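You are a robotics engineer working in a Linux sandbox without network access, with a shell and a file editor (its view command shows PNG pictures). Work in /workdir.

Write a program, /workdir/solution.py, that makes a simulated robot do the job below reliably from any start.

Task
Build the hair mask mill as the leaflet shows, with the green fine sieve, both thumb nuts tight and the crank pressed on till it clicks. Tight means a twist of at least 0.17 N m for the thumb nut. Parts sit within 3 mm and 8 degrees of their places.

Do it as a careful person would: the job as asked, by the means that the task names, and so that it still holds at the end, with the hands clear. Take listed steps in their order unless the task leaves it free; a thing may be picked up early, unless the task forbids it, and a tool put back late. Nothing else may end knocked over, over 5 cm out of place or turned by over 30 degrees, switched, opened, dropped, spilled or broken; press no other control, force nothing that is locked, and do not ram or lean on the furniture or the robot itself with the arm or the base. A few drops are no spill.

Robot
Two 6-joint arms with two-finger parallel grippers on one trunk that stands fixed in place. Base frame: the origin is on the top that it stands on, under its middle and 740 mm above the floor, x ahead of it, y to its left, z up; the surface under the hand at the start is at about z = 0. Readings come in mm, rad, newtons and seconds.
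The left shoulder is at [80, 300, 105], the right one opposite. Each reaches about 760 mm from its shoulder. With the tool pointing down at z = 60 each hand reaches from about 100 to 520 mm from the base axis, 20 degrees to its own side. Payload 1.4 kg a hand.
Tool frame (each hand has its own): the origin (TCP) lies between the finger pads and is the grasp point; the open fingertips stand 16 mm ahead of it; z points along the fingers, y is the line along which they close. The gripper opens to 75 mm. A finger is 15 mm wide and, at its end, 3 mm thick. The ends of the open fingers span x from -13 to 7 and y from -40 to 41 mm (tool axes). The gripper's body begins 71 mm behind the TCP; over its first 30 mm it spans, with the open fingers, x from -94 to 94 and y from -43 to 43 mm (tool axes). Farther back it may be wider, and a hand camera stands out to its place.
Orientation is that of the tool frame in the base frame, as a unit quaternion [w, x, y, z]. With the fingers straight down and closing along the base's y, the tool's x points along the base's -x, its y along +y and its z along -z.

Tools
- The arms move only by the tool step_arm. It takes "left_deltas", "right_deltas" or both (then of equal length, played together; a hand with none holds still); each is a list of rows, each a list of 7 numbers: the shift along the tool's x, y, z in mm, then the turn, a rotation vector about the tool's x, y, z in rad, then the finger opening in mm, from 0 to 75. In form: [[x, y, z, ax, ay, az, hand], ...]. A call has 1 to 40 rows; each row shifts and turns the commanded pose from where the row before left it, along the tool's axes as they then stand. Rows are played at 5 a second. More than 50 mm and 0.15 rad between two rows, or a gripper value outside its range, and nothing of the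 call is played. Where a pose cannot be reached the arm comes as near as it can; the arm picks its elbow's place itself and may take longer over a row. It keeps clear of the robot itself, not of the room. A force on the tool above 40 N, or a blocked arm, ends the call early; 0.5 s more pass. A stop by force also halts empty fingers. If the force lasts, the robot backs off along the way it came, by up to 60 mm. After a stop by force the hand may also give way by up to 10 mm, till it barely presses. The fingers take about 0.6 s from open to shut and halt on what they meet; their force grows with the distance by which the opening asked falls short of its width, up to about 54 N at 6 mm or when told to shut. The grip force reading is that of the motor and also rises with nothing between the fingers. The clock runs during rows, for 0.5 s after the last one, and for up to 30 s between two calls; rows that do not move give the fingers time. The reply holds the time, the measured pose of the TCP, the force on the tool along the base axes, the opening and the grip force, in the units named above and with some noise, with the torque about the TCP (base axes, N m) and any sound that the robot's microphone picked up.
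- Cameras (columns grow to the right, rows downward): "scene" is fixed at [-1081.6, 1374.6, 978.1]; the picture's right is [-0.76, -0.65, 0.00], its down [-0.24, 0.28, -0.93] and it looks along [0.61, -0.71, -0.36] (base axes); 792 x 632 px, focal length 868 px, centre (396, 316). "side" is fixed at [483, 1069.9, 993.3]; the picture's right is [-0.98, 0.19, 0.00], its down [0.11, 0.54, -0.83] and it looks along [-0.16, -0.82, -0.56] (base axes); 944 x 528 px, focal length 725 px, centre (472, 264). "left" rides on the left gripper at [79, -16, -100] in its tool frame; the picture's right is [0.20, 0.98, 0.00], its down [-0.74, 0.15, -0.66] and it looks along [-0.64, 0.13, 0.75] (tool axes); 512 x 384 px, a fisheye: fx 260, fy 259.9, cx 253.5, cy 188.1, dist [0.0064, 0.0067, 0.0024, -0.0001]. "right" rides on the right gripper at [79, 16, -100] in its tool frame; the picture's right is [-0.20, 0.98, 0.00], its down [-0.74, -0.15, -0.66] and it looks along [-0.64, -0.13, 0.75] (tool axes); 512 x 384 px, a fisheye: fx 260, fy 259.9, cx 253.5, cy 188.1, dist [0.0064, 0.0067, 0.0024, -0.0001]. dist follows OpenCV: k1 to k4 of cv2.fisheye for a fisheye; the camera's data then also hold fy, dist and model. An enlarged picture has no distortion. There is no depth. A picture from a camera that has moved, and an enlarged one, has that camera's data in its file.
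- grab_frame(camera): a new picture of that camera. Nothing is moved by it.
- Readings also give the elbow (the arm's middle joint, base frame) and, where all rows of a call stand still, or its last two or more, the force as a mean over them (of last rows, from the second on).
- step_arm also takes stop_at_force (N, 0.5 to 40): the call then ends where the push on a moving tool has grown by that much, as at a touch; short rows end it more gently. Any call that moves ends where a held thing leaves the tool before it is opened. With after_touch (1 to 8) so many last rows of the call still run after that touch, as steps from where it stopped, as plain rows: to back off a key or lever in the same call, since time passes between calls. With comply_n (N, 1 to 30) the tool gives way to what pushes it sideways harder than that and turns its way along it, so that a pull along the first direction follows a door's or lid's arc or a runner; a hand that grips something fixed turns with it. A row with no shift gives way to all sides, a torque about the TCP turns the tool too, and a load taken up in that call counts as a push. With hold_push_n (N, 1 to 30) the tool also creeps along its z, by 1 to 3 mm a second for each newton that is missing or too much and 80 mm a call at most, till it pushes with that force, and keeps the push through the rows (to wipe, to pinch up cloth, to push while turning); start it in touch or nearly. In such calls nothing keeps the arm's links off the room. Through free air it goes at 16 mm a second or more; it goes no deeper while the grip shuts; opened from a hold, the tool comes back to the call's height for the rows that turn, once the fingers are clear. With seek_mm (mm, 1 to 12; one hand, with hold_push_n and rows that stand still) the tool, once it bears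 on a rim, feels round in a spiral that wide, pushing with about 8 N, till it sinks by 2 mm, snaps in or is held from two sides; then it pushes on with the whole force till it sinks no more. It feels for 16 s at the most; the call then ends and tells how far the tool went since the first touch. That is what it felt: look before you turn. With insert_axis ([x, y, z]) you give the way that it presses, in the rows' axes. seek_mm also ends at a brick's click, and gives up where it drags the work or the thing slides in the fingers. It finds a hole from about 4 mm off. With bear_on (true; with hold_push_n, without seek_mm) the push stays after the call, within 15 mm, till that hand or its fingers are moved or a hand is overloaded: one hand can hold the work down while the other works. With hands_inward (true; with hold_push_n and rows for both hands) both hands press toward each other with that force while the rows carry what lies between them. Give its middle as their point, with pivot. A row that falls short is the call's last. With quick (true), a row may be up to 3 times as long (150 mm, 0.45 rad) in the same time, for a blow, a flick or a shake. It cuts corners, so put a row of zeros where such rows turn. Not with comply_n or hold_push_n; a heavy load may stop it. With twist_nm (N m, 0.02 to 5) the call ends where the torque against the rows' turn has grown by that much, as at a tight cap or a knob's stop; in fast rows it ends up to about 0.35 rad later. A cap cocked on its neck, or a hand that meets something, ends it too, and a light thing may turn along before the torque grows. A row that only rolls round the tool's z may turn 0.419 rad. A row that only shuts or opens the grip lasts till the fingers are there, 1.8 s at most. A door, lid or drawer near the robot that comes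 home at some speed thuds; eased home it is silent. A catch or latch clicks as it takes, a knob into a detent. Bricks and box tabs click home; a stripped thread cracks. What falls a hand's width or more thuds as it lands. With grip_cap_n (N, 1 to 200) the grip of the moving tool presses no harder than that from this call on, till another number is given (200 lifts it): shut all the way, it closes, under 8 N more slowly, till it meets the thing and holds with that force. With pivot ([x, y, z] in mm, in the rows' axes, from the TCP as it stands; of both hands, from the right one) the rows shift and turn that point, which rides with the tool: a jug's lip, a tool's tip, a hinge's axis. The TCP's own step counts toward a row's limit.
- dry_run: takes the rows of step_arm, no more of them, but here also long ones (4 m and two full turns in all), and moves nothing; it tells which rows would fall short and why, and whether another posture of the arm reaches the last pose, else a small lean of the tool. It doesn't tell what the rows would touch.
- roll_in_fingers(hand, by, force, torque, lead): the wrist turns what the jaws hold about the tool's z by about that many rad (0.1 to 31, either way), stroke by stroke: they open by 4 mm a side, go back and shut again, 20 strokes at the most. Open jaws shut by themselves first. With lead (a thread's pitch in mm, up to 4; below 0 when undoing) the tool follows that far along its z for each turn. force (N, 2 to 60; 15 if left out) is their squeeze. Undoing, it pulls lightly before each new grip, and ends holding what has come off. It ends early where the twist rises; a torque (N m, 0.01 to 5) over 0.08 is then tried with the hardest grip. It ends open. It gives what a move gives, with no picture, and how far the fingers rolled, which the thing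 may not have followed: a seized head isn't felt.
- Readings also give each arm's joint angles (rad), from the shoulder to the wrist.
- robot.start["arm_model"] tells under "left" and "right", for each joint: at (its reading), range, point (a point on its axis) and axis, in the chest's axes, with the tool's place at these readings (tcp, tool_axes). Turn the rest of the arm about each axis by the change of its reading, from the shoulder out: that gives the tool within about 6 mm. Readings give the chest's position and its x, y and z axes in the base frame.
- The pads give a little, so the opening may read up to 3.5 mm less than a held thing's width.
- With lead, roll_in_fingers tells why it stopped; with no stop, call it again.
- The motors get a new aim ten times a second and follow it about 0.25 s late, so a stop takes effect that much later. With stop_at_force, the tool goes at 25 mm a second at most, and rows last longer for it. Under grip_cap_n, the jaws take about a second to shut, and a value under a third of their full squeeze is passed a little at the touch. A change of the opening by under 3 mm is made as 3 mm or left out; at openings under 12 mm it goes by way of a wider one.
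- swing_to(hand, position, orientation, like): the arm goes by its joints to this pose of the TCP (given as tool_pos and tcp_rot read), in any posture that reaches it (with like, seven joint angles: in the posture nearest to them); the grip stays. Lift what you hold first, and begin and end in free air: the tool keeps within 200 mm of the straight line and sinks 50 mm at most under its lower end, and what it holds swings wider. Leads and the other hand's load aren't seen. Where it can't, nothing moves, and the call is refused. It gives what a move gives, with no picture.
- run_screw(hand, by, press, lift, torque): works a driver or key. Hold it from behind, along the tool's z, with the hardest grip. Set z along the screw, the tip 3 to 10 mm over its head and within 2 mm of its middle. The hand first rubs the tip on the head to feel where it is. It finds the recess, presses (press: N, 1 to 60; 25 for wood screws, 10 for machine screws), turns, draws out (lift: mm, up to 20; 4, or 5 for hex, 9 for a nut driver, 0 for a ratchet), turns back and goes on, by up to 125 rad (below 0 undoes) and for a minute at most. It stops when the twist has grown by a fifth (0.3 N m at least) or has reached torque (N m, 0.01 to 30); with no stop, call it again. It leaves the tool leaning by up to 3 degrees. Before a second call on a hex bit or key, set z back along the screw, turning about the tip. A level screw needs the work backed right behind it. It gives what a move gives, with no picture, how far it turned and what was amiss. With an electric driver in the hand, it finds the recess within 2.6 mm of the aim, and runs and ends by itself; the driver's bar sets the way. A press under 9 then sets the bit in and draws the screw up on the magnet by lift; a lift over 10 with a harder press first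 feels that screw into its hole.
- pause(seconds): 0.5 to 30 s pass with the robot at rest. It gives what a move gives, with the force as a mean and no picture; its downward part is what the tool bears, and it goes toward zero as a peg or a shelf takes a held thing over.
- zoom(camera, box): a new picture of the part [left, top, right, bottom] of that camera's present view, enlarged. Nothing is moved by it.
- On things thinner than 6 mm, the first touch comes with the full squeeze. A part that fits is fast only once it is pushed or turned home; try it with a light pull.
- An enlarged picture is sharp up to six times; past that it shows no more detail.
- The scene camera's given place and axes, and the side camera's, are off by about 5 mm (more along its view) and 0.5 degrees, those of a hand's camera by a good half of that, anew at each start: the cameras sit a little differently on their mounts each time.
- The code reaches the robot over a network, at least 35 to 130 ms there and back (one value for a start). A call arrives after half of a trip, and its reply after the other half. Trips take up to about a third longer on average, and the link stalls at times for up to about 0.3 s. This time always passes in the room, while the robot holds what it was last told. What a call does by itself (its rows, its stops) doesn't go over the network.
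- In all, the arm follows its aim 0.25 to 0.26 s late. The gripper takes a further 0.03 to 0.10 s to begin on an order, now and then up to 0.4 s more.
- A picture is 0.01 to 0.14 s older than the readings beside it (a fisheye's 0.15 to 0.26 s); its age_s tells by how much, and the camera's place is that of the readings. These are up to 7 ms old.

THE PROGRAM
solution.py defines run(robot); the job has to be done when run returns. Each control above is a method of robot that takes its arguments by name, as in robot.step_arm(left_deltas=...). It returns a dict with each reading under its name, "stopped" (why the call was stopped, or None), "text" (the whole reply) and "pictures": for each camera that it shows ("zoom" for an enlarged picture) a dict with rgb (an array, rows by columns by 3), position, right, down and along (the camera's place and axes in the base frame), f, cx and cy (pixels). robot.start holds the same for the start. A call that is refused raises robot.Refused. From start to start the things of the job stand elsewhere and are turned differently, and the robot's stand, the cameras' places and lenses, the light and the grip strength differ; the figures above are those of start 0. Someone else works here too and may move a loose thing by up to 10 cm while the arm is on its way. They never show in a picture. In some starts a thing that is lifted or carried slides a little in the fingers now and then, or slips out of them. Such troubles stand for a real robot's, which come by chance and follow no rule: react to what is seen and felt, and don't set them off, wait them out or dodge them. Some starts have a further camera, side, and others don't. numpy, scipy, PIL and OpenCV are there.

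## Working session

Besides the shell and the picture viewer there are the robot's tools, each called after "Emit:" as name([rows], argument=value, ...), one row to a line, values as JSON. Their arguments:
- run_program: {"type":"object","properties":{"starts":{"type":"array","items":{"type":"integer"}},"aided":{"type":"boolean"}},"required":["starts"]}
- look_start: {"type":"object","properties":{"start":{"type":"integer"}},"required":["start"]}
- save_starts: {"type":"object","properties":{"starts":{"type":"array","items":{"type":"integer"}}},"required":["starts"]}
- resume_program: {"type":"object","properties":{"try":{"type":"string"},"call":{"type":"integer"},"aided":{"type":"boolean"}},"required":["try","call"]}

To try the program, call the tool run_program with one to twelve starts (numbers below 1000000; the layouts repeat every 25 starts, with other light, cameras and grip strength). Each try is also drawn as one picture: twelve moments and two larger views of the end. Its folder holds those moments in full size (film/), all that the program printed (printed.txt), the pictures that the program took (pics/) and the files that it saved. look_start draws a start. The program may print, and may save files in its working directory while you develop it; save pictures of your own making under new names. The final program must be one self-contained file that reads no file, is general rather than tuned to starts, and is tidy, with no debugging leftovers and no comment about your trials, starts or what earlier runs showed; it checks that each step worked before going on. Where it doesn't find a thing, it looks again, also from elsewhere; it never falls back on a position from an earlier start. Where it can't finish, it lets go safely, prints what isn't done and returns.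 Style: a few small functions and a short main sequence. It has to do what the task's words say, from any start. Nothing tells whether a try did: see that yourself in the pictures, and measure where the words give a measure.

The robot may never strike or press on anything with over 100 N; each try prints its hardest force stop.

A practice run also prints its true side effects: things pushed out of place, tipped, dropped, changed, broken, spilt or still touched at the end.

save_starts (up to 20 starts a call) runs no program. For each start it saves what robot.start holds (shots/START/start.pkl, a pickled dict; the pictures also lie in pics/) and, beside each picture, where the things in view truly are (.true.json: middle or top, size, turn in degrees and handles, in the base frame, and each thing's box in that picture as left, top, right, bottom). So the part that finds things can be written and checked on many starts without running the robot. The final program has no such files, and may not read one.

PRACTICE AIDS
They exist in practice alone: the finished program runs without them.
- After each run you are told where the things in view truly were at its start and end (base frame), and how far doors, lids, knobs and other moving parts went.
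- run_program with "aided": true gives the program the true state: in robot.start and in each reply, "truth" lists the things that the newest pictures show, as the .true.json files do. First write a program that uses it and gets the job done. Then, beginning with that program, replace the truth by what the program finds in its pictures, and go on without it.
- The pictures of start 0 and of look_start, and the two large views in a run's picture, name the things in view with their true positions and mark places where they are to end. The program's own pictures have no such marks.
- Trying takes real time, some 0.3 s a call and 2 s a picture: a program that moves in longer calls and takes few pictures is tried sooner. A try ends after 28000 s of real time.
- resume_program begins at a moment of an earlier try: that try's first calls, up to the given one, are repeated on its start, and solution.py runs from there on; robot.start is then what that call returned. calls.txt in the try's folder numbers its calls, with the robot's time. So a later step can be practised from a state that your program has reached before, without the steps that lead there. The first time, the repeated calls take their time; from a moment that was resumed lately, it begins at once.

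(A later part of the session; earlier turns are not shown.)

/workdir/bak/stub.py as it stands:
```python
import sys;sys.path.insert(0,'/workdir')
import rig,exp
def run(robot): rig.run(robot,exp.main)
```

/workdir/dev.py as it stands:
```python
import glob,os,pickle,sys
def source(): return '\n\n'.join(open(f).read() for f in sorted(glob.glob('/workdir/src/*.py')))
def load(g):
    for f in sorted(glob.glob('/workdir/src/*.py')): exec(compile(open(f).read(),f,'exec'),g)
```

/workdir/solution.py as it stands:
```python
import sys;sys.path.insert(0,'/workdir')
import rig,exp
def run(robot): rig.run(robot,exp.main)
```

```bash
cd /workdir && cat src/8_skills.py src/9_main.py
```

```text
# ---------------------------------------------------------------- moving and looking

VIEWS = np.array([[-.05, -.24, 1.72, 1.37, .66, .82], [.82, .1, 1.07, 1.3, .45, 1.46], [.71, -.02, 1.78, .41, .46, 1.89],
                  [-.14, -.06, 1.73, 1.24, .58, 1.93], [.42, -.36, 1.98, 1.38, .56, 1.92],
                  [.16, -.81, 2.09, 1.08, -.49, 1.7], [.38, -.18, 1.92, 1.39, -.81, -1.7]])
FREE, EMPTY = 1e3, 2.5
NUDGED = spread(4, 4, .2, .15, .15, 6)
PITCH, NUT_OPENING = 1., 33
TIGHT = .2, .32  # N m: a nut is tight when the first twist is felt twice, or the second once
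DRAG = .12       # N m: the least that the joints' friction adds to a twist
SLID = spread(2.5, 2.5, 2.5, 5, 5, 5)
PROBES = [(0, 0), (0, 0), (1.7, 0), (-1.7, 0), (0, 1.7), (0, -1.7)]


def park(scene, arm):
    if norm(arm.q - PARKED) > .1:
        arm.follow(Space(scene, arm).route(PARKED, arm.opening))


def travel(scene, arm, goal, opening=None):
    """Go through free air to some joint angles, after the other arm has made room."""
    if goal is None:
        raise Trouble(f"the {arm.name} arm cannot reach that far")
    park(scene, scene.arms[arm is scene.arms[0]])
    arm.follow(Space(scene, arm).route(goal, max(arm.opening, opening or 0)), opening)


def admissible(scene, part, hold):
    """Whether the robot would let an arm come down to a hold and stir there without meeting itself."""
    arm, tool = hold.arm, hold.pose @ hold.grip.tool
    park(scene, scene.arms[arm is scene.arms[0]])
    top, q = (arm.reach(shift(z=z) @ tool) for z in (headroom(part, hold.pose, hold.grip), 0))
    stirs = q + 1.5 * DEG * np.r_[np.eye(6)[:4], -np.eye(6)[:4]]
    return arm.allows([*(np.r_[a[0], PARKED[1:4], a[4:]] for a in (arm.q, q)), top, *stirs], hold.grip.opening)


def choose(scene, part):
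    """The best plan for a part that the robot admits, or None."""
    for _ in range(40):
        holds = plan(scene, part)
        barred = [hold for hold in holds or () if not admissible(scene, part, hold)]
        if not barred:
            return holds
        scene.shunned += [(hold.arm, hold.pose @ hold.grip.tool, 10) for hold in barred]


def views(scene):
    return [(arm, view * [-arm.side, 1, 1, 1, -arm.side, -arm.side]) for arm in scene.arms for view in VIEWS]


def survey(scene):
    """Find all parts and map the room."""
    pictures = []
    for arm in scene.arms[::-1]:
        arm.follow([arm.q - .35 * SHOULDER, RAISED])
        scene.meet_fingers(arm.zoom([150, 110, 370, 260]))
    for arm in scene.arms:
        for view in (view for other, view in views(scene) if other is arm):
            arm.follow([view], 0)
            pictures.append(arm.picture())
        arm.follow([PARKED])
    scene.balance(pictures)
    for part in scene.parts:
        if scene.find(part, pictures, least=0):
            part.near = part.pose()[:3, 3]
    scene.carve(pictures)


def lookouts(scene, place, count):
    """Roomy viewpoints that show a place on the table well, each from another side."""
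    options, chosen = [], []
    for arm in scene.arms:
        space = Space(scene, arm)
        for view, swing, mirror in itertools.product(VIEWS, (-.8, -.4, 0, .4), (1, -1)):
            q = view * [-arm.side, 1, 1, 1, mirror, mirror] + [swing * arm.side, 0, 0, 0, 0, 0]
            camera = arm.camera(scene.belief.x, q)
            X = apply(inv(camera), place)
            if space.crowding(q, 0, 0, 25) < .3:
                remoteness = norm(X) * (1 + 4 * norm(unit(X) - unit(np.array([0, -.3, 1]))) ** 2)
                options.append((remoteness + 100 * (norm(arm.q - PARKED) < .1), unit(camera[:3, 3] - place), arm, q))
    for _ in options[:count]:
        chosen.append(min(options, key=lambda new: new[0] + sum(600 * np.exp(-norm(new[1] - old[1]) ** 2 / .15) for old in chosen)))
    return [option[2:] for option in chosen]


def search(scene, part):
    """Look for a part round where it was, then all over the table. A part that is hard to find is looked at longer."""
    pictures, counts = [], (2, 4, 7, 14, 21)[min(part.searches, 3):]
    part.searches += 1
    for arm, view in lookouts(scene, part.near, 7) + views(scene):
        travel(scene, arm, view, 0)
        pictures.append(arm.picture())
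        if len(pictures) in counts and scene.find(part, pictures):
            return scene.carve(pictures)
    part.fallen = part is not scene.stand
    if not scene.find(part, pictures, least=0):
        raise Trouble(f"the {part.kind.name} was not found")
    scene.carve(pictures)


def look(arm, part, *more):
    """A plain picture, and one enlarged round a part and some more points."""
    return [arm.picture(), arm.picture(np.vstack([apply(part.pose(), part.shape.points), *more]))]


def spot(scene, arm, part):
    """Look closely at a part that is to be picked up, and give up if it is not where it was."""
    before, pictures = part.pose(), look(arm, part)
    if part.fallen or len(part.rests) > 1 or not scene.observe(part, pictures, jump=NUDGED):
        scene.find(part, pictures)
    if part.place is None or part.gap(part.pose(), before) > 15:
        raise Trouble(f"the {part.kind.name} is not where it was")


# ---------------------------------------------------------------- handling

def gripping(part, hold, rise=0.):
    """The tool's pose for a hold on a part where it is now, or straight over it."""
    return shift(z=rise) @ part.twin(part.pose(), hold.pose) @ hold.grip.tool


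def grasp(scene, part, hold):
    """Sink the open fingers round a part and shut them."""
    arm, grip = hold.arm, hold.grip
    arm.glide(gripping(part, hold))
    target = gripping(part, hold), [0, 0, FINGERTIP - 4], np.array([1, 1, 1, 25, 25, 25])
    arm.settle(*target, 1.5)
    if arm.miss(*target) > 10:
        raise Trouble(f"something keeps the hand from the {part.kind.name}")
    arm.grip(0, grip_cap_n=part.kind.squeeze)
    if not -4.5 < arm.width - grip.width < 2.5:
        raise Trouble(f"the fingers missed the {part.kind.name}")
    held, arm.sounds = inv(part.pose()) @ gripping(part, hold), []
    part.hand_over(arm, spread(.7, 2, .7, 2, 2, 2))
    scene.belief.insist(lambda x: inv(arm.pose(x)) @ part.pose(x) @ held, part.slots, spread(FREE, .3, FREE, .7, FREE, .7))


def pick(scene, part, hold):
    """Take a part from the table."""
    arm, rise = hold.arm, headroom(part, hold.pose, hold.grip)
    travel(scene, arm, arm.reach(gripping(part, hold, rise)), hold.grip.opening)
    spot(scene, arm, part)
    arm.glide(gripping(part, hold, rise - 5), gripping(part, hold, 6))
    if not scene.observe(part, look(arm, part), jump=NUDGED):
        raise Trouble(f"the {part.kind.name} is no longer between the fingers")
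    grasp(scene, part, hold)
    arm.rise(20)
    watch(scene, part, look(arm, part))
    draw_clear(scene, part)


def draw_clear(scene, part):
    """Draw a held part out sideways if it is under or right beside the mill."""
    mill = np.concatenate([apply(other.pose(), other.shape.points) for other in scene.mounted()])
    above, points = cKDTree(mill[mill[:, 2] > 30, :2]), apply(part.pose(), part.shape.points[::5])[:, :2]
    steps = [length * way for length in (0, 15, 30, 45, 60) for way in COMPASS]
    step = max(steps, key=lambda step: min(above.query(points + step)[0].min(), 18) - .1 * norm(step))
    if step.any():
        part.parent.glide(shift(*step) @ part.parent.pose())


def watch(scene, part, pictures):
    """See how a part sits in the fingers."""
    if part.parent.width < EMPTY:
        raise Trouble(f"the {part.kind.name} has slipped out of the fingers")
    scene.belief.loosen(part.own, spread(.15, .05, .15, .1, .4, .1))
    scene.observe(part, pictures, jump=SLID) or scene.observe(part, pictures, jump=3 * SLID)


def watch_stand(scene, pictures):
    """See where the stand is, by itself and by what is on it."""
    if not scene.observe_mill(scene.mounted(), pictures):
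        scene.find(scene.stand, pictures)
        raise Trouble("the stand is not where it was")


def reconsider(scene):
    """Allow for the parts on the stand having settled a little differently since they were last seen."""
    for part in scene.mounted()[1:]:
        scene.belief.fade(part.own, .7, spread(.8, .8, .4 + .2 * part.kind.proud, .6, .6, 3 if part.kind.folds in (0, 3) else .6))


def carrying(part, pose):
    """The tool's pose that brings a held part to a pose."""
    return pose @ inv(part.pose()) @ part.parent.pose()


def let_go(part, hold, parent, sigmas):
    """Open the fingers and rise clear of the part."""
    arm = hold.arm
    arm.grip(hold.grip.opening)
    part.hand_over(parent, sigmas)
    arm.rise(headroom(part, hold.pose, hold.grip))


def set_down(scene, part, hold):
    """Put a held part on the table."""
    arm = hold.arm
    pose = matching(part, hold.pose, hold)
    travel(scene, arm, arm.reach(carrying(part, shift(z=25) @ pose)))
    watch(scene, part, look(arm, part))
    arm.glide(carrying(part, shift(z=-2) @ pose))
    let_go(part, hold, None, NUDGED)
    part.put(None, shift(*(part.pose() - hold.pose)[:2, 3]) @ hold.rest, ON_TABLE)
    part.near = part.pose()[:3, 3]


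def matching(part, pose, hold):
    """Of the poses that look the same as a pose, the one that has the tool as planned."""
    return part.twin(pose, hold.pose @ hold.grip.tool @ inv(hold.arm.pose()) @ part.pose())


def line_up(scene, part, hold, mouth, guide, tolerance, probe):
    """Bring a held part just over a mouth, so that the shoulder alone can sink it in. Gives that way down."""
    arm, stand = hold.arm, scene.stand
    for attempt in range(6):
        pictures = look(arm, part, apply(over_seat(scene, part, hold, mouth), part.shape.points))
        watch(scene, part, pictures)
        watch_stand(scene, pictures)
        pose = over_seat(scene, part, hold, mouth)
        if guide is not stand:
            axis = guide.pose()
            pose[:2, 3] = apply(axis, [0, 0, pose[2, 3] - axis[2, 3]])[:2]
        q, nose = arm.reach(carrying(part, shift(*probe) @ pose)), (inv(arm.pose()) @ part.pose())[:3, 3]
        if q is None:
            raise Trouble(f"the {part.kind.name} cannot be brought to its seat")
        down = SHOULDER / norm(pose[:2, 3] - arm.frames(scene.belief.x, q)[0, :2, 3])
        goal = arm.pose(None, q - HOVER * down)
        weights = np.array([1, 1, .3, 12, 12, {0: 5, 2: 50}.get(part.kind.folds, 15)])
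        if arm.miss(goal, nose, weights) < tolerance * (1.3 + .15 * attempt):
            break
        if arm.miss(goal, nose, weights) > 3:
            arm.glide(goal)
        arm.settle(goal, nose, weights, tolerance)
    return down


def over_seat(scene, part, hold, rise):
    """A held part's pose at a height over its seat."""
    return matching(part, scene.stand.pose() @ shift(z=rise) @ hold.seat, hold)


def height(scene, part, seat):
    """How far a part is above its seat."""
    return (inv(scene.stand.pose() @ seat) @ part.pose())[2, 3]


def thread(scene, part, hold, mouth, guide, tolerance):
    """Lower a held part through a mouth; where it catches on the rim, lift it and try anew, then a little aside."""
    arm, depth = hold.arm, min(mouth - part.kind.proud + 1, 8)
    for probe in PROBES:
        down = line_up(scene, part, hold, mouth, guide, tolerance, probe)
        goal = arm.q + down * (height(scene, part, hold.seat) - mouth + depth)
        arm.follow([goal], speed=.02, learn=False)
        if (goal - arm.q) @ SHOULDER > .3 * DEG:
            arm.nudge((goal - arm.q) * SHOULDER)
        pictures = look(arm, part)
        watch(scene, part, pictures)
        watch_stand(scene, pictures)
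        if height(scene, part, hold.seat) < mouth - 2.5:
            return
        arm.follow([arm.q - down * (HOVER + 2)], learn=False)
    raise Trouble(f"the {part.kind.name} does not go on")


def fit_on(scene, part, hold):
    """Bring a held part over the stand and in through its mouths."""
    arm, entry = hold.arm, max(part.kind.mouths[0][0], 125 - hold.seat[2, 3]) + 15
    travel(scene, arm, arm.reach(carrying(part, over_seat(scene, part, hold, entry))))
    reconsider(scene)
    pictures = look(arm, part, apply(scene.stand.pose(), box((-POST_X, POST_X), [0], [STUD_TOP])))
    watch(scene, part, pictures)
    watch_stand(scene, pictures)
    for mouth, name, tolerance in part.kind.mouths:
        arm.glide(carrying(part, over_seat(scene, part, hold, mouth + HOVER + 2)))
        thread(scene, part, hold, mouth, next(other for other in scene.parts if other.kind.name == name), tolerance)


def lower_home(scene, part, hold):
    """Lower a part that is on its guide the rest of the way, and let it go."""
    arm = hold.arm

    def left():
        return height(scene, part, hold.seat) - part.kind.proud

    if left() > 1:
        pose = over_seat(scene, part, hold, 0)
        pose[:3, 3] = part.pose()[:3, 3] - [0, 0, left() + 1]
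        arm.glide(carrying(part, pose), speed=.03, learn=False)
    if part.kind.snaps:
        return press_home(scene, part, hold)
    if left() > 4:
        arm.press(6)
    if left() > 4:
        raise Trouble(f"the {part.kind.name} does not go down")
    let_go(part, hold, scene.stand, NUDGED)
    if not seated(scene, arm, part, hold.seat):
        raise Trouble(f"the {part.kind.name} does not sit on its seat")


def press_home(scene, part, hold):
    """Press a held part on, harder and harder, until it clicks, and let it go."""
    for force in (7, 13, 18, 23, 28, 32):
        hold.arm.press(force)
        if any("snap" in sound or "click" in sound for sound in hold.arm.sounds):
            let_go(part, hold, scene.stand, NUDGED)
            if not seated(scene, hold.arm, part, hold.seat):
                print(f"The {part.kind.name} has clicked, but was not seen to sit straight.")
            return
    hold.arm.relax()
    raise Trouble(f"the {part.kind.name} does not click")


def seated(scene, arm, part, seat):
    """Look whether a part sits on its seat, or as far above it as it goes by itself."""
    proud = part.kind.proud
    place = part.twin(shift(z=proud) @ seat, inv(scene.stand.pose()) @ part.pose())
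    part.put(scene.stand, place, spread(1.1, 1.1, .3 + .2 * proud, .6, .6, 3))
    scene.belief.loosen(scene.stand.own, spread(.7, .7, 0, 0, 0, .5))
    pictures = look(arm, part)
    scene.observe_mill([other for other in scene.mounted() if other is not part], pictures)
    seen = scene.observe(part, pictures, jump=SLID, doubt=.12, least=part.kind.faintest)
    off = untwist(inv(part.twin(scene.stand.pose() @ place, part.pose())) @ part.pose())
    return seen and off[2] < 2 and norm(off[3:]) < (7 + proud) * DEG


def stroke(arm, path, firm):
    """Turn a nut along a path; with a firm grip, feel its twist as it goes. Tells whether it is tight."""
    drag = max(-arm.torque, DRAG)
    arm.grip(0, grip_cap_n=48 if firm else 22)
    if abs(arm.width - THUMB_NUT.grips[0].width) > 2:
        raise Trouble("the fingers missed the thumb nut")
    felt, leg = 0, 2 if firm else len(path)
    for k in range(1, len(path), leg):
        arm.follow(path[k:k + leg], ease=.05 if firm else .1, learn=False)
        felt += firm * np.searchsorted(TIGHT, arm.torque - drag)
        if felt > 1:
            break
    arm.grip(NUT_OPENING)
    return felt > 1


def tighten(scene, nut, seat, hold, headings):
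    """Run a nut down its stud, stroke by stroke, until it sits on the bar and resists a firm twist."""
    arm, drop = hold.arm, PITCH * np.ptp(headings) / (2 * np.pi)

    def tool(heading, rise=0.):
        return shift(*nut.pose()[:3, 3]) @ shift(z=rise) @ turn("z", heading) @ hold.grip.tool

    def measure():
        scene.belief.loosen(nut.own, spread(.05, .05, .2, .1, .1, 0))
        watch_stand(scene, look(arm, nut))
        return height(scene, nut, seat)

    travel(scene, arm, arm.reach(tool(headings[0], 26)), NUT_OPENING)
    left = min(measure(), nut.kind.proud)
    arm.glide(tool(headings[0], 20), tool(headings[0]))
    for count in range(int(2 * nut.kind.proud / drop)):
        seen = measure()
        arm.settle(tool(headings[0]), [0, 0, FINGERTIP - 4], np.array([1, 1, .7, 10, 10, 2]), 1.5)
        path = [arm.reading(tool(a, z - .3)) for a, z in zip(headings, np.linspace(0, -drop, len(headings)))]
        if stroke(arm, path, left - count * drop < drop + .3 and seen < drop + 1.3):
            return
        nut.place = shift(z=-np.clip(seen, 0, drop)) @ nut.place
        arm.follow([arm.reading(tool(a)) for a in headings[::-1]], ease=.04)
    raise Trouble("the thumb nut does not get tight")
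# ---------------------------------------------------------------- the job

def retry(step, *arguments):
    """Carry out a step, up to three times."""
    for left in (2, 1, 0):
        try:
            return step(*arguments)
        except Trouble as trouble:
            if not left:
                raise
            print(f"Trying again: {trouble}.")


def recover(scene, part, first, second):
    """After a mishap, get the part back to where it was picked, or note that it is lost, and free the hand."""
    arm = first.arm
    if part.parent is scene.stand and not part.kind.snaps:
        with contextlib.suppress(Trouble):
            grasp(scene, part, second)
    if part.parent is arm:
        arm.grip(0)
    if part.parent is arm and arm.width > EMPTY:
        arm.rise(45)
        return set_down(scene, part, first)
    last = part.parent and part.pose()
    with contextlib.suppress(Trouble):
        arm.grip(first.grip.opening)
        arm.rise(45)
    if part.parent and not dropped_home(scene, part, second, last):
        part.near, part.fallen, part.parent, part.place = last[:3, 3] * [1, 1, 0], True, None, None


def dropped_home(scene, part, hold, last):
    """Whether a part that left the fingers right over its seat has fallen onto it."""
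    if part.kind.snaps:
        return part.parent is scene.stand
    over = hold.seat is not None and scene.stand.place is not None and norm((last - hold.pose)[:2, 3]) < 20
    return over and seated(scene, hold.arm, part, hold.seat)


def move(scene, part, first, second):
    """Pick a part and put it on a seat or on the table. Tells whether it sits on a seat."""
    hold = first
    try:
        pick(scene, part, first)
        hold = second
        if second.seat is None:
            set_down(scene, part, second)
        else:
            fit_on(scene, part, second)
            lower_home(scene, part, second)
    except Trouble as trouble:
        print(f"Trying again: {trouble}.")
        if hold.arm.width > EMPTY or part.parent is None:
            scene.shunned.append((hold.arm, hold.pose @ hold.grip.tool, 8))
        retry(recover, scene, part, first, second)
    return part.parent is scene.stand


def mount(scene, part):
    """Bring a part to a seat on the stand, if need be by way of other places on the table. Gives the seat."""
    for _ in range(12):
        for thing in (scene.stand, part):
            if thing.place is None:
                retry(search, scene, thing)
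        holds = choose(scene, part)
        if holds is None:
            part.refuted.append(part.centre(part.pose()))
            part.place = None
        elif move(scene, part, *holds):
            return holds[1].seat
    raise Trouble(f"the {part.kind.name} could not be fitted")


def fasten(scene, nut, seat):
    """Tighten a nut; after a mishap the hand comes off it again."""
    if scene.stand.place is None:
        search(scene, scene.stand)
    hold, headings = longest_stroke(scene, nut)
    try:
        tighten(scene, nut, seat, hold, headings)
    finally:
        hold.arm.grip(NUT_OPENING)
        hold.arm.rise(26)


def withdraw(scene, arm):
    """Put down what a hand still holds, and park it."""
    for part in scene.known():
        if part.parent is arm:
            with contextlib.suppress(Trouble):
                arm.glide(shift(z=-apply(part.pose(), part.shape.points)[:, 2].min()) @ arm.pose(), stop_at_force=15)
            arm.grip(arm.width + 15)
            part.hand_over(None, NUDGED)
            arm.rise(60)
    park(scene, arm)


def run(robot):
    scene = Scene(robot)
    todo = scene.parts[1:]
    try:
        retry(survey, scene)
        while todo:
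            seat = mount(scene, todo[0])
            if todo[0].kind is THUMB_NUT:
                retry(fasten, scene, todo[0], seat)
            todo.pop(0)
    except (Trouble, robot.Refused) as trouble:
        print(f"Stopped: {trouble}.")
    for arm in scene.arms:
        with contextlib.suppress(Trouble):
            retry(withdraw, scene, arm)
    print(f"Not done: {', '.join(part.kind.name for part in todo)}." if todo else "The mill is built.")
```

```bash
cd /workdir && mkdir -p bak/c16 && cp src/*.py bak/c16/ && cat fd.py pn.py ds.py col.py fv.py; ls /tmp/ds | tr '\n' ' '; cat ed.py
```

```text
import rig,glob,sys,time,numpy as np
from rig import m
class Fake: n=0;truth=None
rig.R=Fake()
for f in sorted(glob.glob('/tmp/ds/'+sys.argv[1]+'*'))[int(sys.argv[2])::int(sys.argv[3])]:
    scene,part,pics,tr=rig.loads(open(f,'rb').read());rig.upgrade(scene);t=time.process_time();part.searches+=1
    ok=scene.find(part,pics);s='none'
    if ok:
        P=part.pose();c=m.apply(P,(part.shape.low+part.shape.high)/2);tilt=np.degrees(np.arccos(P[2,2].clip(-1,1)))
        s=f"{'ok   ' if tr and m.norm((c-tr[0])[:2])<30 else 'FALSE'} {c.round()} t{tilt:.0f} s{part.score:.2f} w{scene.weight:.3f}"
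    print(f[8:-4],part.kind.name,len(pics),s,'| true',tr,'near',part.near[:2].round(),f'{time.process_time()-t:.0f}s',flush=True)
import rig,glob,sys,time,numpy as np,itertools
from rig import m
class Fake: n=0;truth=None
rig.R=Fake()
scene,part,pics,tr=rig.loads(open(glob.glob('/tmp/ds/'+sys.argv[1]+'*')[0],'rb').read());rig.upgrade(scene)
part.refuted=[];print(scene.find(part,pics,0),rig.p6(part.pose()),part.pose()[:3,2]);scene.carve(pics)
for p in scene.known(): print(p.kind.name,p.pose()[:3,3].round(),end='; ')
print()
spaces={a:m.Space(scene,a,part) for a in scene.arms};pose=part.pose()
for arm in scene.arms:
  for g in (part.kind.grips if m.upright(pose) else part.kind.tumbles):
    out=[]
    for k in range(part.kind.folds or 24):
        T=pose@m.turn('z',2*np.pi*k/(part.kind.folds or 24));tool=T@g.tool
        if tool[2,2]>-.3: continue
        q=arm.reading(tool);lw=arm.leeway(q)
        qs=[arm.reach(m.shift(z=z)@tool) for z in np.linspace(0,m.headroom(part,T,g),3)]
        c=[-1 if x is None else round(spaces[arm].crowding(x,g.opening,g.width,6)) for x in qs]
        room=scene.room;scene.room=room*0+99;c+=[-1 if qs[0] is None else round(spaces[arm].crowding(qs[0],g.opening,g.width,6))];scene.room=room
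        if lw>-.1: out.append(f"z{tool[:3,2].round(1)} lw{np.degrees(lw):.0f} {c}")
    if out: print(arm.name,m.raises(g),*sorted(out,key=lambda s:eval(s[s.rindex('['):])[0]%1000)[:3])
t=time.time();r=m.plan(scene,part);print(r and (r[0].cost,r[1].cost,r[1].pose[:3,3]),time.time()-t)
"""recorded searches -> /tmp/ds/*.pkl (scene, part, pictures, truth)"""
import rig,glob,sys,re,json,os,numpy as np,cv2
from rig import m
class Fake: n=0;truth=None
rig.R=Fake();os.makedirs('/tmp/ds',exist_ok=True)
def picfiles(d):
    calls=[int(l.split()[0]) for l in open(d+'/calls.txt') if l.split()[3] in('grab_frame','zoom')]
    fs=sorted((f for f in glob.glob(d+'/pics/*.png') if not os.path.basename(f).startswith('000')),key=lambda f:int(os.path.basename(f).split('_')[0]))
    return dict(zip(calls[-len(fs):],fs))
def load(f,scene):
    j=json.load(open(f[:-4]+'.json'));j['rgb']=cv2.imread(f)[...,::-1].copy()
    arm=scene.arms['left' in os.path.basename(f)];cam=m.shift(*j['position']);cam[:3,:3]=m.Rotation.from_matrix(np.c_[j['right'],j['down'],j['along']]).as_matrix()
    p=m.Picture(j,arm);p.q=m.joints(arm.side,cam@m.inv(arm.mount));p.width=0;return p
if __name__=='__main__':
  for d in sorted(sum((glob.glob('runs/'+a+'*') for a in sys.argv[1:]),[])):
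    L=open(d+'/log.txt').read().split('\n');F=picfiles(d);seen={}
    for i,l in enumerate(L):
        if ' SEARCH ' not in l: continue
        n=int(l.split()[0]);name=l.split('SEARCH ')[1].split(' true')[0].strip()
        j=next((k for k in range(i+1,len(L)) if re.search(r' (SEARCH|plan|END) ',L[k])),len(L)-2)
        e=int(L[j].split()[0]) if L[j].split()[0].isdigit() else n+70
        mount=max(k for k in range(i) if ' MOUNT ' in L[k]);seen[mount]=seen.get(mount,0)+1
        if seen[mount]>4: continue
        t=[re.search(r'true (\[.*?\]) y(\S+) t(\S+)',s) for s in L[i:] if ' find '+name in s];t=[x for x in t if x]
        ck=glob.glob(f'{d}/ck/{n:04d}_search.pkl')
        if not ck: continue
        scene,part=rig.loads(open(ck[0],'rb').read())
        pics=[load(F[c],scene) for c in sorted(F) if n<c<=e and 'zoom' not in F[c]]
        tr=(json.loads(t[0].group(1)),t[0].group(3)) if t else None
        open(f'/tmp/ds/{d[5:8]}_{d[-3:]}_{n:04d}.pkl','wb').write(rig.dumps((scene,part,pics,tr)))
import rig,glob,sys,numpy as np,cv2,collections
from rig import m
class Fake: n=0;truth=None
rig.R=Fake()
V=collections.defaultdict(list);seen=set()
for f in sorted(glob.glob('/tmp/ds/*')):
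    scene,part,pics,tr=rig.loads(open(f,'rb').read())
    if f[8:15] in seen and len(pics)<14: continue
    seen.add(f[8:15])
    for p in pics[:10]:
        for q in scene.known():
            if q.parent or q.kind.name not in('stand','fine sieve','spacer ring','crank'): continue
            X=m.apply(m.inv(p.arm.camera(scene.belief.x,p.q))@q.pose(),q.shape.patch)
            if not p.shows(X).all() or m.norm(X[0])>450: continue
            mask=cv2.fillConvexPoly(np.zeros(p.rgb.shape[:2],np.uint8),cv2.convexHull(p.project(X).astype(np.int32)),1)>0
            t=q.kind.tint(*p.colours);mask&=t>.6
            if mask.sum()>15: V[q.kind.name].append(np.array([c[mask] for c in p.colours]).T[::max(1,mask.sum()//100)])
im=np.full((700,700,3),255,np.uint8)
for (k,v),c in zip(sorted(V.items()),[(0,160,0),(0,200,255),(255,0,0),(128,128,0)]):
    v=np.concatenate(v);print(k,c,len(v),np.percentile(v,[2,10,50,90,98],axis=0).T.round(2).tolist())
    for w,r,l in v[np.random.permutation(len(v))[:4000]]: cv2.circle(im,(int(500+w*120),int(250-r*120)),1,c,-1)
for k in range(-4,2): cv2.line(im,(500+k*120,0),(500+k*120,700),(180,)*3);cv2.line(im,(0,250-k*120),(700,250-k*120),(180,)*3)
cv2.imwrite('pics/a.png',im)
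"""crops round the true place with the tint"""
import rig,glob,sys,numpy as np,cv2
from rig import m
class Fake: n=0;truth=None
rig.R=Fake()
scene,part,pics,tr=rig.loads(open(glob.glob('/tmp/ds/'+sys.argv[1]+'*')[0],'rb').read());c=np.array(tr[0] if len(sys.argv)<3 else eval(sys.argv[2]),float);ims=[]
for p in pics:
    X=m.apply(m.inv(p.arm.camera(scene.belief.x,p.q)),[c])
    if not p.shows(X)[0]: continue
    u=p.project(X)[0];h=int(1.6*part.shape.radius*260/m.norm(X))+8;t=part.kind.tint(*p.colours)
    a,b=(cv2.resize(cv2.getRectSubPix(i,(2*h,2*h),tuple(u)),(220,220),interpolation=cv2.INTER_CUBIC) for i in(p.rgb[...,::-1].copy(),cv2.applyColorMap((t.clip(0,1.5)*170).astype(np.uint8),cv2.COLORMAP_JET)))
    g=[(round(q,2),round(np.degrees(np.arccos(T[2,2].clip(-1,1))))) for q,T in m.guesses(part,p) if m.norm((part.centre(T)-c)[:2])<35];print(len(ims),sorted(g)[::-1][:4])
    ims.append(np.vstack([a,b]))
ims=ims[:16];ims+=[0*ims[0]]*(-len(ims)%8)
cv2.imwrite('pics/a.png',np.vstack([np.hstack(ims[i:i+8]) for i in range(0,len(ims),8)]))
048_305_0251.pkl 048_305_0262.pkl 048_316_0294.pkl 048_316_0850.pkl 048_322_0094.pkl 049_401_0070.pkl 049_401_0139.pkl 049_401_0218.pkl 049_401_0237.pkl 049_401_0261.pkl 049_401_0306.pkl 049_402_0069.pkl 049_402_0204.pkl 049_402_0302.pkl 049_402_0393.pkl 049_402_0483.pkl 049_404_0084.pkl 049_404_0207.pkl 049_404_0293.pkl 049_404_0365.pkl 049_404_0458.pkl 049_404_0550.pkl 049_404_0685.pkl 049_404_0692.pkl 049_404_0709.pkl 049_404_0769.pkl 049_406_0069.pkl 049_406_0166.pkl 049_406_0190.pkl 049_406_0285.pkl 049_406_0302.pkl 049_406_0322.pkl 049_406_0366.pkl 049_408_0079.pkl 049_408_0086.pkl 049_408_0106.pkl 049_408_0142.pkl 049_410_0076.pkl 049_410_0142.pkl 049_410_0236.pkl 049_410_0329.pkl 049_413_0069.pkl 049_413_0199.pkl 049_413_0340.pkl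 049_413_0369.pkl 049_413_0404.pkl 049_413_0453.pkl 049_414_0080.pkl 049_414_0155.pkl 049_414_0248.pkl 049_414_0340.pkl 049_415_0070.pkl 049_415_0232.pkl 049_415_0317.pkl 049_415_0336.pkl 049_415_0452.pkl 049_415_0459.pkl 049_415_0475.pkl 049_415_0515.pkl 049_417_0070.pkl 049_417_0152.pkl 049_417_0187.pkl 049_417_0270.pkl 049_417_0361.pkl 049_420_0070.pkl 049_420_0193.pkl 049_420_0295.pkl 049_420_0379.pkl 049_420_0462.pkl 049_423_0071.pkl 049_423_0197.pkl 049_423_0289.pkl 049_423_0373.pkl 051_601_0186.pkl 051_601_0282.pkl 051_601_0371.pkl 051_601_0460.pkl 051_603_0143.pkl 051_603_0758.pkl 051_603_0893.pkl 051_603_0981.pkl 051_603_1070.pkl 051_603_1159.pkl 051_605_0203.pkl 051_605_0844.pkl 051_609_0247.pkl 051_609_0258.pkl 051_609_0363.pkl 051_609_0594.pkl 051_609_0945.pkl 051_612_0054.pkl 051_612_0189.pkl 051_612_0216.pkl 051_612_0809.pkl 051_612_0816.pkl 051_612_0835.pkl 051_612_0932.pkl 051_614_0326.pkl 051_614_0358.pkl 051_614_0460.pkl 051_614_0485.pkl 051_614_0557.pkl 051_614_0653.pkl 051_615_0365.pkl 051_615_0582.pkl 051_615_0589.pkl 051_615_0684.pkl 051_615_0741.pkl 051_616_0284.pkl 051_616_0372.pkl 051_616_0469.pkl 051_616_0571.pkl 051_617_0138.pkl 051_617_0208.pkl 051_617_0333.pkl 051_617_0370.pkl 051_617_0419.pkl 051_617_0461.pkl 051_621_0274.pkl 051_621_0819.pkl 051_621_0914.pkl 051_621_1015.pkl 051_621_1108.pkl def sub(f,a,b):
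    s=open(f).read(); assert s.count(a)==1,(f,a,s.count(a)); open(f,'w').write(s.replace(a,b))
def between(f,a,b,new):
    s=open(f).read(); i=s.index(a); j=s.index(b,i) if b else len(s); open(f,'w').write(s[:i]+new+s[j:])
G,S,C,F,A,SC,P,K,M=['src/%s.py'%n for n in ('1_geometry','2_shapes','3_camera','4_filter','5_arm','6_scene','7_planning','8_skills','9_main')]
```

```bash
cd /workdir && cat rig.py; cat sv.py; cat build.py
```

```text
"""dev rig: loads src into module mill, logs, checkpoints"""
import sys,types,pickle,json,time,os,traceback,io,glob
sys.path.insert(0,'/workdir')
import numpy as np,cv2,dev
np.set_printoptions(precision=2,suppress=True,linewidth=220)
mill=types.ModuleType('mill');sys.modules['mill']=mill;dev.load(mill.__dict__)
m=mill
NAMES={'stand':'mill stand','cup':'catch cup','hopper':'mill hopper','paddle':'mill paddle'}
SEEN={}
class Tap:
    def __init__(s,robot,n=0):
        s._r=robot;s.start=robot.start;s.Refused=robot.Refused;s.n=n;s.truth=robot.start.get('truth');s.last=robot.start;s.t=0;s.pics=0
    def __getattr__(s,k):
        f=getattr(s._r,k)
        def g(**kw):
            if k=='step_arm' and LAST.get('drop'):
                key=[a for a in kw if a.endswith('_deltas')][0];n=min(LAST.pop('drop'),len(kw[key])-1);w=s.last[key[:-7]+'_gripper_width']
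                rows=[list(x) for x in kw[key][:n+1]]
                for x in rows[n-1:]: x[6]=min(75,w+12)
                f(**{key:rows});r=dict(f(**{key:[[0]*7]*4}));r['stopped']='DROPPED';s.n+=2;say('DROP at row',n)
            else: r=f(**kw);s.n+=1
            if r.get('truth'): s.truth=r['truth'];SEEN.update({t['name']:(t['centre'],t['yaw']) for t in s.truth})
            if 't' in r: s.t=r['t'];s.last=r
            s.pics+=k in('zoom','grab_frame')
            odd=[l[:200] for l in r['text'].split('\n') if not l.startswith(('left_','right_','chest','t:','truth','left joints','right joints'))]
            odd=[l for l in odd if not l.startswith(('every row','stops so far','head pan'))]
            if odd and (k not in('zoom','grab_frame') or CFG.get('all')): say('!!',k,odd,[key for key in r if not key.startswith(('left','right','chest')) and key not in('t','text','stopped','pictures','truth')])
            return r
        return g
R=None;LOG=None;DEPTH=[0]
def say(*a,loud=False):
    line=f'{R.n if R else 0:4d} '+' '*DEPTH[0]+' '.join(str(x) for x in a)
    if LOG: LOG.write(line+'\n');LOG.flush()
    if loud or not LOG: print(line)
def consts():
    C={}
    for i,k in enumerate(m.KIT):
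        C[f'k{i}']=k;C[f's{i}']=k.shape
        for j,g in enumerate([*k.grips,*k.spares,*k.tumbles]): C[f'g{i}_{j}']=g
    return C
def dumps(obj):
    ids={id(v):k for k,v in consts().items()};ids[id(R)]='robot';f=io.BytesIO()
    class Pk(pickle.Pickler):
        def persistent_id(s,o): return ids.get(id(o))
    Pk(f).dump(obj);return f.getvalue()
def loads(b):
    C=consts();C['robot']=R
    class Un(pickle.Unpickler):
        def persistent_load(s,k): return C[k]
    return Un(io.BytesIO(b)).load()
def upgrade(sc):
    vars(sc).setdefault('mill_score',1.)
    for p in sc.parts: vars(p).setdefault('members',[p]);vars(p).setdefault('noise',m.MODEL_ERROR);[vars(p).setdefault(k,v) for k,v in dict(near=m.WORKPLACE,fallen=False,searches=0,refuted=[]).items()]
def checkpoint(tag,*obj):
    if R is None or not hasattr(R,'_r'): return
    os.makedirs('ck',exist_ok=True);open(f'ck/{R.n:04d}_{tag}.pkl','wb').write(dumps(obj))
def wrap(owner,name,before=None,after=None):
    f=getattr(owner,name,None)
    if f is None: return
    def g(*a,**k):
        if before: before(*a,**k)
        DEPTH[0]+=1;t=time.process_time();n=R.n if R else 0
        try: r=f(*a,**k)
        except m.Trouble as e:
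            DEPTH[0]-=1
            if not hasattr(e,'told'): e.told=1;say('TROUBLE in',name,e)
            raise
        DEPTH[0]-=1
        if after: after(r,time.process_time()-t,(R.n if R else 0)-n,*a,**k)
        return r
    setattr(owner,name,g)
def p6(T):
    v=m.untwist(T);return np.r_[v[:3],np.degrees(v[3:])].round(1)
def truth(part):
    ts=[t for t in (R.truth or []) if t['name']==NAMES.get(part.kind.name,part.kind.name)]
    if not ts or part.place is None: return None
    return min(ts,key=lambda t:m.norm(part.pose()[:3,3]-t['centre']))
def tr(part):
    t=truth(part);return '' if t is None else f"true {t['centre']} y{t['yaw']} t{t.get('tilt')}"
def overlay(scene,pic):
    im=pic.rgb[...,::-1].copy();eye=m.inv(pic.arm.camera(scene.belief.x,pic.q))
    for p in scene.known():
        T=eye@p.pose()
        if not pic.shows(m.apply(T,p.shape.points[::10])).any(): continue
        X=m.apply(T,m.visible_edges(p.shape,T,scene.screens(pic,p))[:,:3])
        for u in pic.project(X[pic.shows(X)]): cv2.circle(im,tuple(np.round(u*8).astype(int)),5,(0,0,255),-1,cv2.LINE_AA,3)
    return im
LAST={}
def instrument():
    def fit_after(r,t,n,sc,part,pics,*a,**k): LAST['fit']=r.score;LAST.setdefault('fits',[]).append(round(float(r.score),2));LAST['cnt']=r.count
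    wrap(m.Scene,'fit',None,fit_after)
    def ob_before(sc,part,pics,*a,**k):
        LAST['fits']=[];LAST['before']=part.seen_in(pics[0])[0](sc.belief.x)
        if CFG.get('keep') and len(pics)>1 and LAST.get('kept') is not pics:
            LAST['kept']=pics;import copy;s2=copy.copy(sc);s2.room=s2.free=None;checkpoint('look',s2,part,pics)
    def ob_after(r,t,n,sc,part,pics,*a,**k):
        if not sc.free.any(): return
        T=part.seen_in(pics[0])[0](sc.belief.x);d=m.apply(T-LAST['before'],part.shape.middle)
        say('obs',part.kind.name if part in sc.parts else 'MILL',r,LAST['fits'],LAST['cnt'],'move',d.round(1),p6(m.inv(LAST['before'])@T)[3:],f'{t:.1f}s')
        LAST['pics']=pics,sc
    wrap(m.Scene,'observe',ob_before,ob_after)
    wrap(m.Scene,'find',None,lambda r,t,n,sc,part,pics,*a,**k:say('find',part.kind.name,r,'w%.2f'%sc.weight,part.pose()[:3,3].round(0) if r else '',tr(part),f'{t:.1f}s'))
    wrap(m.Arm,'settle',lambda arm,*a:LAST.update(miss=arm.miss(*a[:3])),lambda r,t,n,arm,*a:say('settle',f"{LAST['miss']:.2f} -> {arm.miss(*a[:3]):.2f} in {n}"))
    def nudged(r,t,n,arm,step):
        if LOG: open('nudges.txt','a').write(json.dumps([arm.name,*(np.degrees(v).round(3).tolist() for v in (step,arm.q-LAST['q'],LAST['kick'],arm.lag,LAST['aim']-LAST['q']))])+'\n')
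    wrap(m.Arm,'nudge',lambda arm,step:LAST.update(q=arm.q,kick=arm.kick.copy(),aim=arm.aim),nudged)
    def sent(r,t,n,arm,aims,*a,**k):
        if LOG: open('sends.txt','a').write(json.dumps([R.n,arm.name,arm.aim.tolist(),arm.q.tolist(),R.last[arm.name+'_wrist_force'],R.last[arm.name+'_torque'],arm.width,arm.lag.tolist(),np.array(aims[-4:]).tolist()])+'\n')
    wrap(m.Arm,'send',None,sent)
    wrap(m.Arm,'anchor',lambda arm,*a:LAST.update(aq=arm.q if hasattr(arm,'q') else 0),lambda r,t,n,arm,*a:say('anchor',arm.name,np.degrees(arm.q-LAST['aq']).round(1),'' if n else 'REFUSED'))
    wrap(m.Arm,'grip',None,lambda r,t,n,arm,o,**k:say('grip',o,'->',arm.width,R.last[arm.name+'_grip_force']))
    wrap(m.Arm,'follow',None,lambda r,t,n,arm,c,*a,**k:say('follow',arm.name,np.array(c[-1]),'err',np.degrees(arm.q-c[-1]).round(1),'F',R.last[arm.name+'_wrist_force'],'T',R.last[arm.name+'_torque'],*(['RES'] if k.get('learn',1)==False and 'ease' in k else [])))
    def hs(h): return f"{h.arm.name} z{(h.pose@h.grip.tool)[:3,2]} y{(h.pose@h.grip.tool)[:3,1]} at {h.pose[:3,3].round(0)} c{h.cost:.1f}"
    wrap(m,'plan',None,lambda r,t,n,sc,part,*a:say('plan',part.kind.name,*((hs(r[0]),'->',hs(r[1])) if r else ['NONE']),f'{t:.1f}s'))
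    wrap(m,'longest_stroke',None,lambda r,t,n,*a:say('stroke',r[0].arm.name,np.degrees(np.arccos(-r[0].grip.tool[2,2])).round(),np.degrees(np.ptp(r[1])).round(),f'{t:.1f}s'))
    wrap(m,'stroke',None,lambda r,t,n,arm,path,firm:say('STROKE',firm,r))
    wrap(m.Space,'route',None,lambda r,t,n,*a:say('route',len(r),f'{t:.1f}s'))
    def snap(*a,**k):
        if 'pics' in LAST and LOG:
            pics,sc=LAST.pop('pics');os.makedirs('ov',exist_ok=True)
            cv2.imwrite(f'ov/{LAST.get("n",0):04d}.jpg',np.hstack([np.pad(i,((0,512-i.shape[0]),(0,0),(0,0))) for i in (overlay(sc,p) for p in pics)]))
        LAST['n']=R.n+2
    if CFG.get('overlay',1):
        wrap(m,'look',snap);wrap(m.Arm,'send',lambda *a,**k:snap() if 'pics' in LAST else None);LAST['snap']=snap
    for name in ('pick','fit_on','thread','set_down','lower_home','fasten','press_home','recover','search'):
        wrap(m,name,lambda sc,part,*a,name=name:(checkpoint(name,sc,part,*a),say(name.upper(),part.kind.name,tr(part))))
    wrap(m,'height',None,lambda r,t,n,sc,part,seat:say('rel',part.kind.name,p6(m.inv(part.twin(sc.stand.pose()@seat,part.pose()))@part.pose()),tr(part)))
    wrap(m,'mount',lambda sc,part:(checkpoint('mount%d'%sc.parts.index(part),sc,part),say('MOUNT',part.kind.name,f't={R.t:.0f} cpu={time.process_time():.0f}',SEEN.get('mill paddle'),SEEN.get('mill stand'))))
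    wrap(m,'seated',None,lambda r,t,n,sc,arm,part,seat:(say('SEATED',r),m.height(sc,part,seat)))
    if CFG.get('drop'):
        import random;done=set();rnd=random.Random(int(R.start['left_tool_pos'][0]*10+R.start['right_tool_pos'][2]*1000)+CFG.get('seed',0))
        when={i:rnd.choices(['no','fit_on','thread'],CFG.get('odds',[0,1,0]))[0] for i in range(10)};say('drops',when)
        def arm_drop(name):
            def f(sc,part,*a):
                i=sc.parts.index(part)
                if i not in done and when[i]==name and (CFG['drop']==1 or i in CFG['drop']): done.add(i);LAST['drop']=rnd.randint(*CFG.get('rows',[2,8])) if name=='fit_on' else 2
            return f
        wrap(m,'fit_on',arm_drop('fit_on'));wrap(m,'thread',arm_drop('thread'))
    wrap(m,'dropped_home',None,lambda r,*a:say('>> dropped_home',r,LAST.get('fits')))
    m.print=lambda *a:say('>>',*a,loud=True)
    if CFG.get('skip'):
        def skip(sc,nut,seat):
            r=m.longest_stroke(sc,nut)
        m.fasten=skip
CFG={}
def run(robot,main=None):
    global R,LOG
    CFG.update(json.load(open('/workdir/cfg.json')))
    R=Tap(robot);LOG=open('log.txt','w');instrument();t0=time.time()
    try:
        if robot.start.get('t',1)>.5:
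            say('resumed',list(robot.start),robot.start.get('t'))
            src=min(CFG['from'],key=lambda d:abs(call_time(*d)-robot.start.get('t',0)))
            CFG["src"]=src;R.n=src[1];f=sorted(glob.glob(f'/workdir/runs/{src[0]}/ck/{src[1]:04d}_{src[2]}*.pkl'))[-1]
            obj=loads(open(f,'rb').read());upgrade(obj[0]);main(*obj)
        elif CFG.get('exp'): main(R)
        else: m.run(R)
    except (Exception,SystemExit) as e:
        say('END',traceback.format_exc() if not isinstance(e,m.Trouble) else e,loud=True)
    finally:
        if 'snap' in LAST: LAST['snap']()
        say(f'calls {R.n} pics {R.pics} t {R.t:.0f} wall {time.time()-t0:.0f} cpu {time.process_time():.0f}',loud=True)
def call_time(run,n,*a):
    return float([l.split()[1] for l in open(f'/workdir/runs/{run}/calls.txt') if l.split()[0]==str(n)][0])
"""survey regression: find all parts again in the survey pictures of rig runs"""
import rig,glob,sys,re,json,time,numpy as np,ds
from rig import m
for d in sorted(sum((glob.glob('runs/'+a+'*') for a in sys.argv[3:]),[]))[int(sys.argv[1])::int(sys.argv[2])]:
    ck=glob.glob(d+'/ck/*mount1.pkl')
    if not ck: continue
    scene,_=rig.loads(open(ck[0],'rb').read());rig.upgrade(scene);F=ds.picfiles(d);n=int(ck[0].split('/')[-1][:4])
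    pics=[ds.load(F[c],scene) for c in sorted(F) if c<=n and 'zoom' not in F[c]][:14]
    old=[None if p.place is None else p.pose() for p in scene.parts];scene.room[:]=99;t=time.process_time();out=[]
    for p in scene.parts: p.place=None
    W=[]
    for p in scene.parts: scene.find(p,pics);W.append(scene.weight)
    for i,p in enumerate(scene.parts):
        ref=[T for T,q in zip(old,scene.parts) if q.kind is p.kind and T is not None]
        e=min((m.norm((p.pose()-T)[:3,3]) for T in ref),default=-1) if p.place is not None else 999
        out.append(f"{e:3.0f}{'*' if old[i] is None else ' '}")
    print(d[5:],*out,np.round(W,1),f'{time.process_time()-t:.0f}s',flush=True)
import dev,sys,shutil
if sys.argv[1]=='final': open('/workdir/solution.py','w').write(dev.source())
else: shutil.copy('/workdir/bak/stub.py','/workdir/solution.py')
```

```bash
cd /workdir && sed -e "s/('stand','fine sieve','spacer ring','crank')/('thumb nut','bridge bar','cup')/" col.py > col2.py && ./r col2.py; grep -n "find thumb\|SEARCH\|>>" runs/051*614/log.txt | head -40
```

```text
bridge bar (0, 160, 0) 6927 [[0.59, 0.78, 1.44, 2.18, 2.81], [-0.47, -0.3, -0.05, 0.14, 0.21], [-1.15, -0.72, -0.2, -0.03, 0.06]]
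thumb nut (0, 200, 255) 26699 [[0.53, 0.78, 1.81, 2.61, 3.41], [-1.17, -0.92, -0.67, -0.21, -0.09], [-1.38, -0.93, -0.52, -0.1, 0.12]]
34:  44 find thumb nut True w2.02 [452.  29.  -0.] true [448.0, 30.0, 7.0] y-102.0 t0 2.8s
35:  44 find thumb nut True w1.02 [534.  -6.  -0.] true [529.0, -5.0, 7.0] y134.0 t0 2.4s
174: 144  >> Trying again: the right arm was stopped: DROPPED.
186: 151   >> dropped_home True [0.63]
285: 246  >> Trying again: the right arm was stopped: DROPPED.
381: 321  >> Trying again: the right arm was stopped: DROPPED.
386: 326   >> dropped_home False [0.81]
387: 326  SEARCH bridge bar 
417: 353  >> Trying again: the right arm was stopped: stopped in row 5 (right hand): the held thing left the tool; the commanded pose is now the measured one.
422: 358   >> dropped_home False [0.8, 0.81]
423: 358  SEARCH bridge bar 
566: 455  >> Trying again: the right arm was stopped: DROPPED.
571: 460   >> dropped_home False [0.62]
572: 460  SEARCH thumb nut 
578: 467   find thumb nut False w0.08   1.7s
590: 476   find thumb nut True w0.29 [470. -40.  -0.] true [464.0, -37.0, 7.0] y-53.0 t0 2.7s
595: 482   find thumb nut False w0.00   0.3s
597: 482  >> Trying again: the thumb nut is not where it was.
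601: 485  SEARCH thumb nut 
620: 507   find thumb nut False w0.08   2.5s
633: 522   find thumb nut False w0.08   5.0s
665: 547   find thumb nut True w0.15 [404.  99.  11.] true [464.0, -37.0, 7.0] y-53.0 t0 11.2s
670: 553   find thumb nut False w0.04   1.1s
672: 553  >> Trying again: the thumb nut is not where it was.
677: 557  SEARCH thumb nut 
703: 589   find thumb nut False w0.07   4.6s
724: 617   find thumb nut False w0.10   10.7s
744: 644   find thumb nut False w0.10   15.6s
766: 644   find thumb nut True w0.10 [417. 152.  11.] true [529.0, -5.0, 7.0] y134.0 t0 15.9s
771: 650   find thumb nut False w0.05   0.6s
773: 650  >> Trying again: the thumb nut is not where it was.
777: 653  SEARCH thumb nut 
825: 715   find thumb nut False w0.06   12.7s
845: 742   find thumb nut False w0.06   15.3s
867: 742   find thumb nut True w0.06 [472. -44.  11.] true [464.0, -37.0, 7.0] y-53.0 t0 16.1s
869: 742  SEARCH thumb nut 
917: 804   find thumb nut False w0.05   11.5s
937: 831   find thumb nut False w0.05   15.1s
959: 831   find thumb nut True w0.05 [411. 206.  11.] true [529.0, -5.0, 7.0] y134.0 t0 15.9s
966: 837   find thumb nut True w0.18 [412. 206.  11.] true [529.0, -5.0, 7.0] y134.0 t0 1.1s
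```

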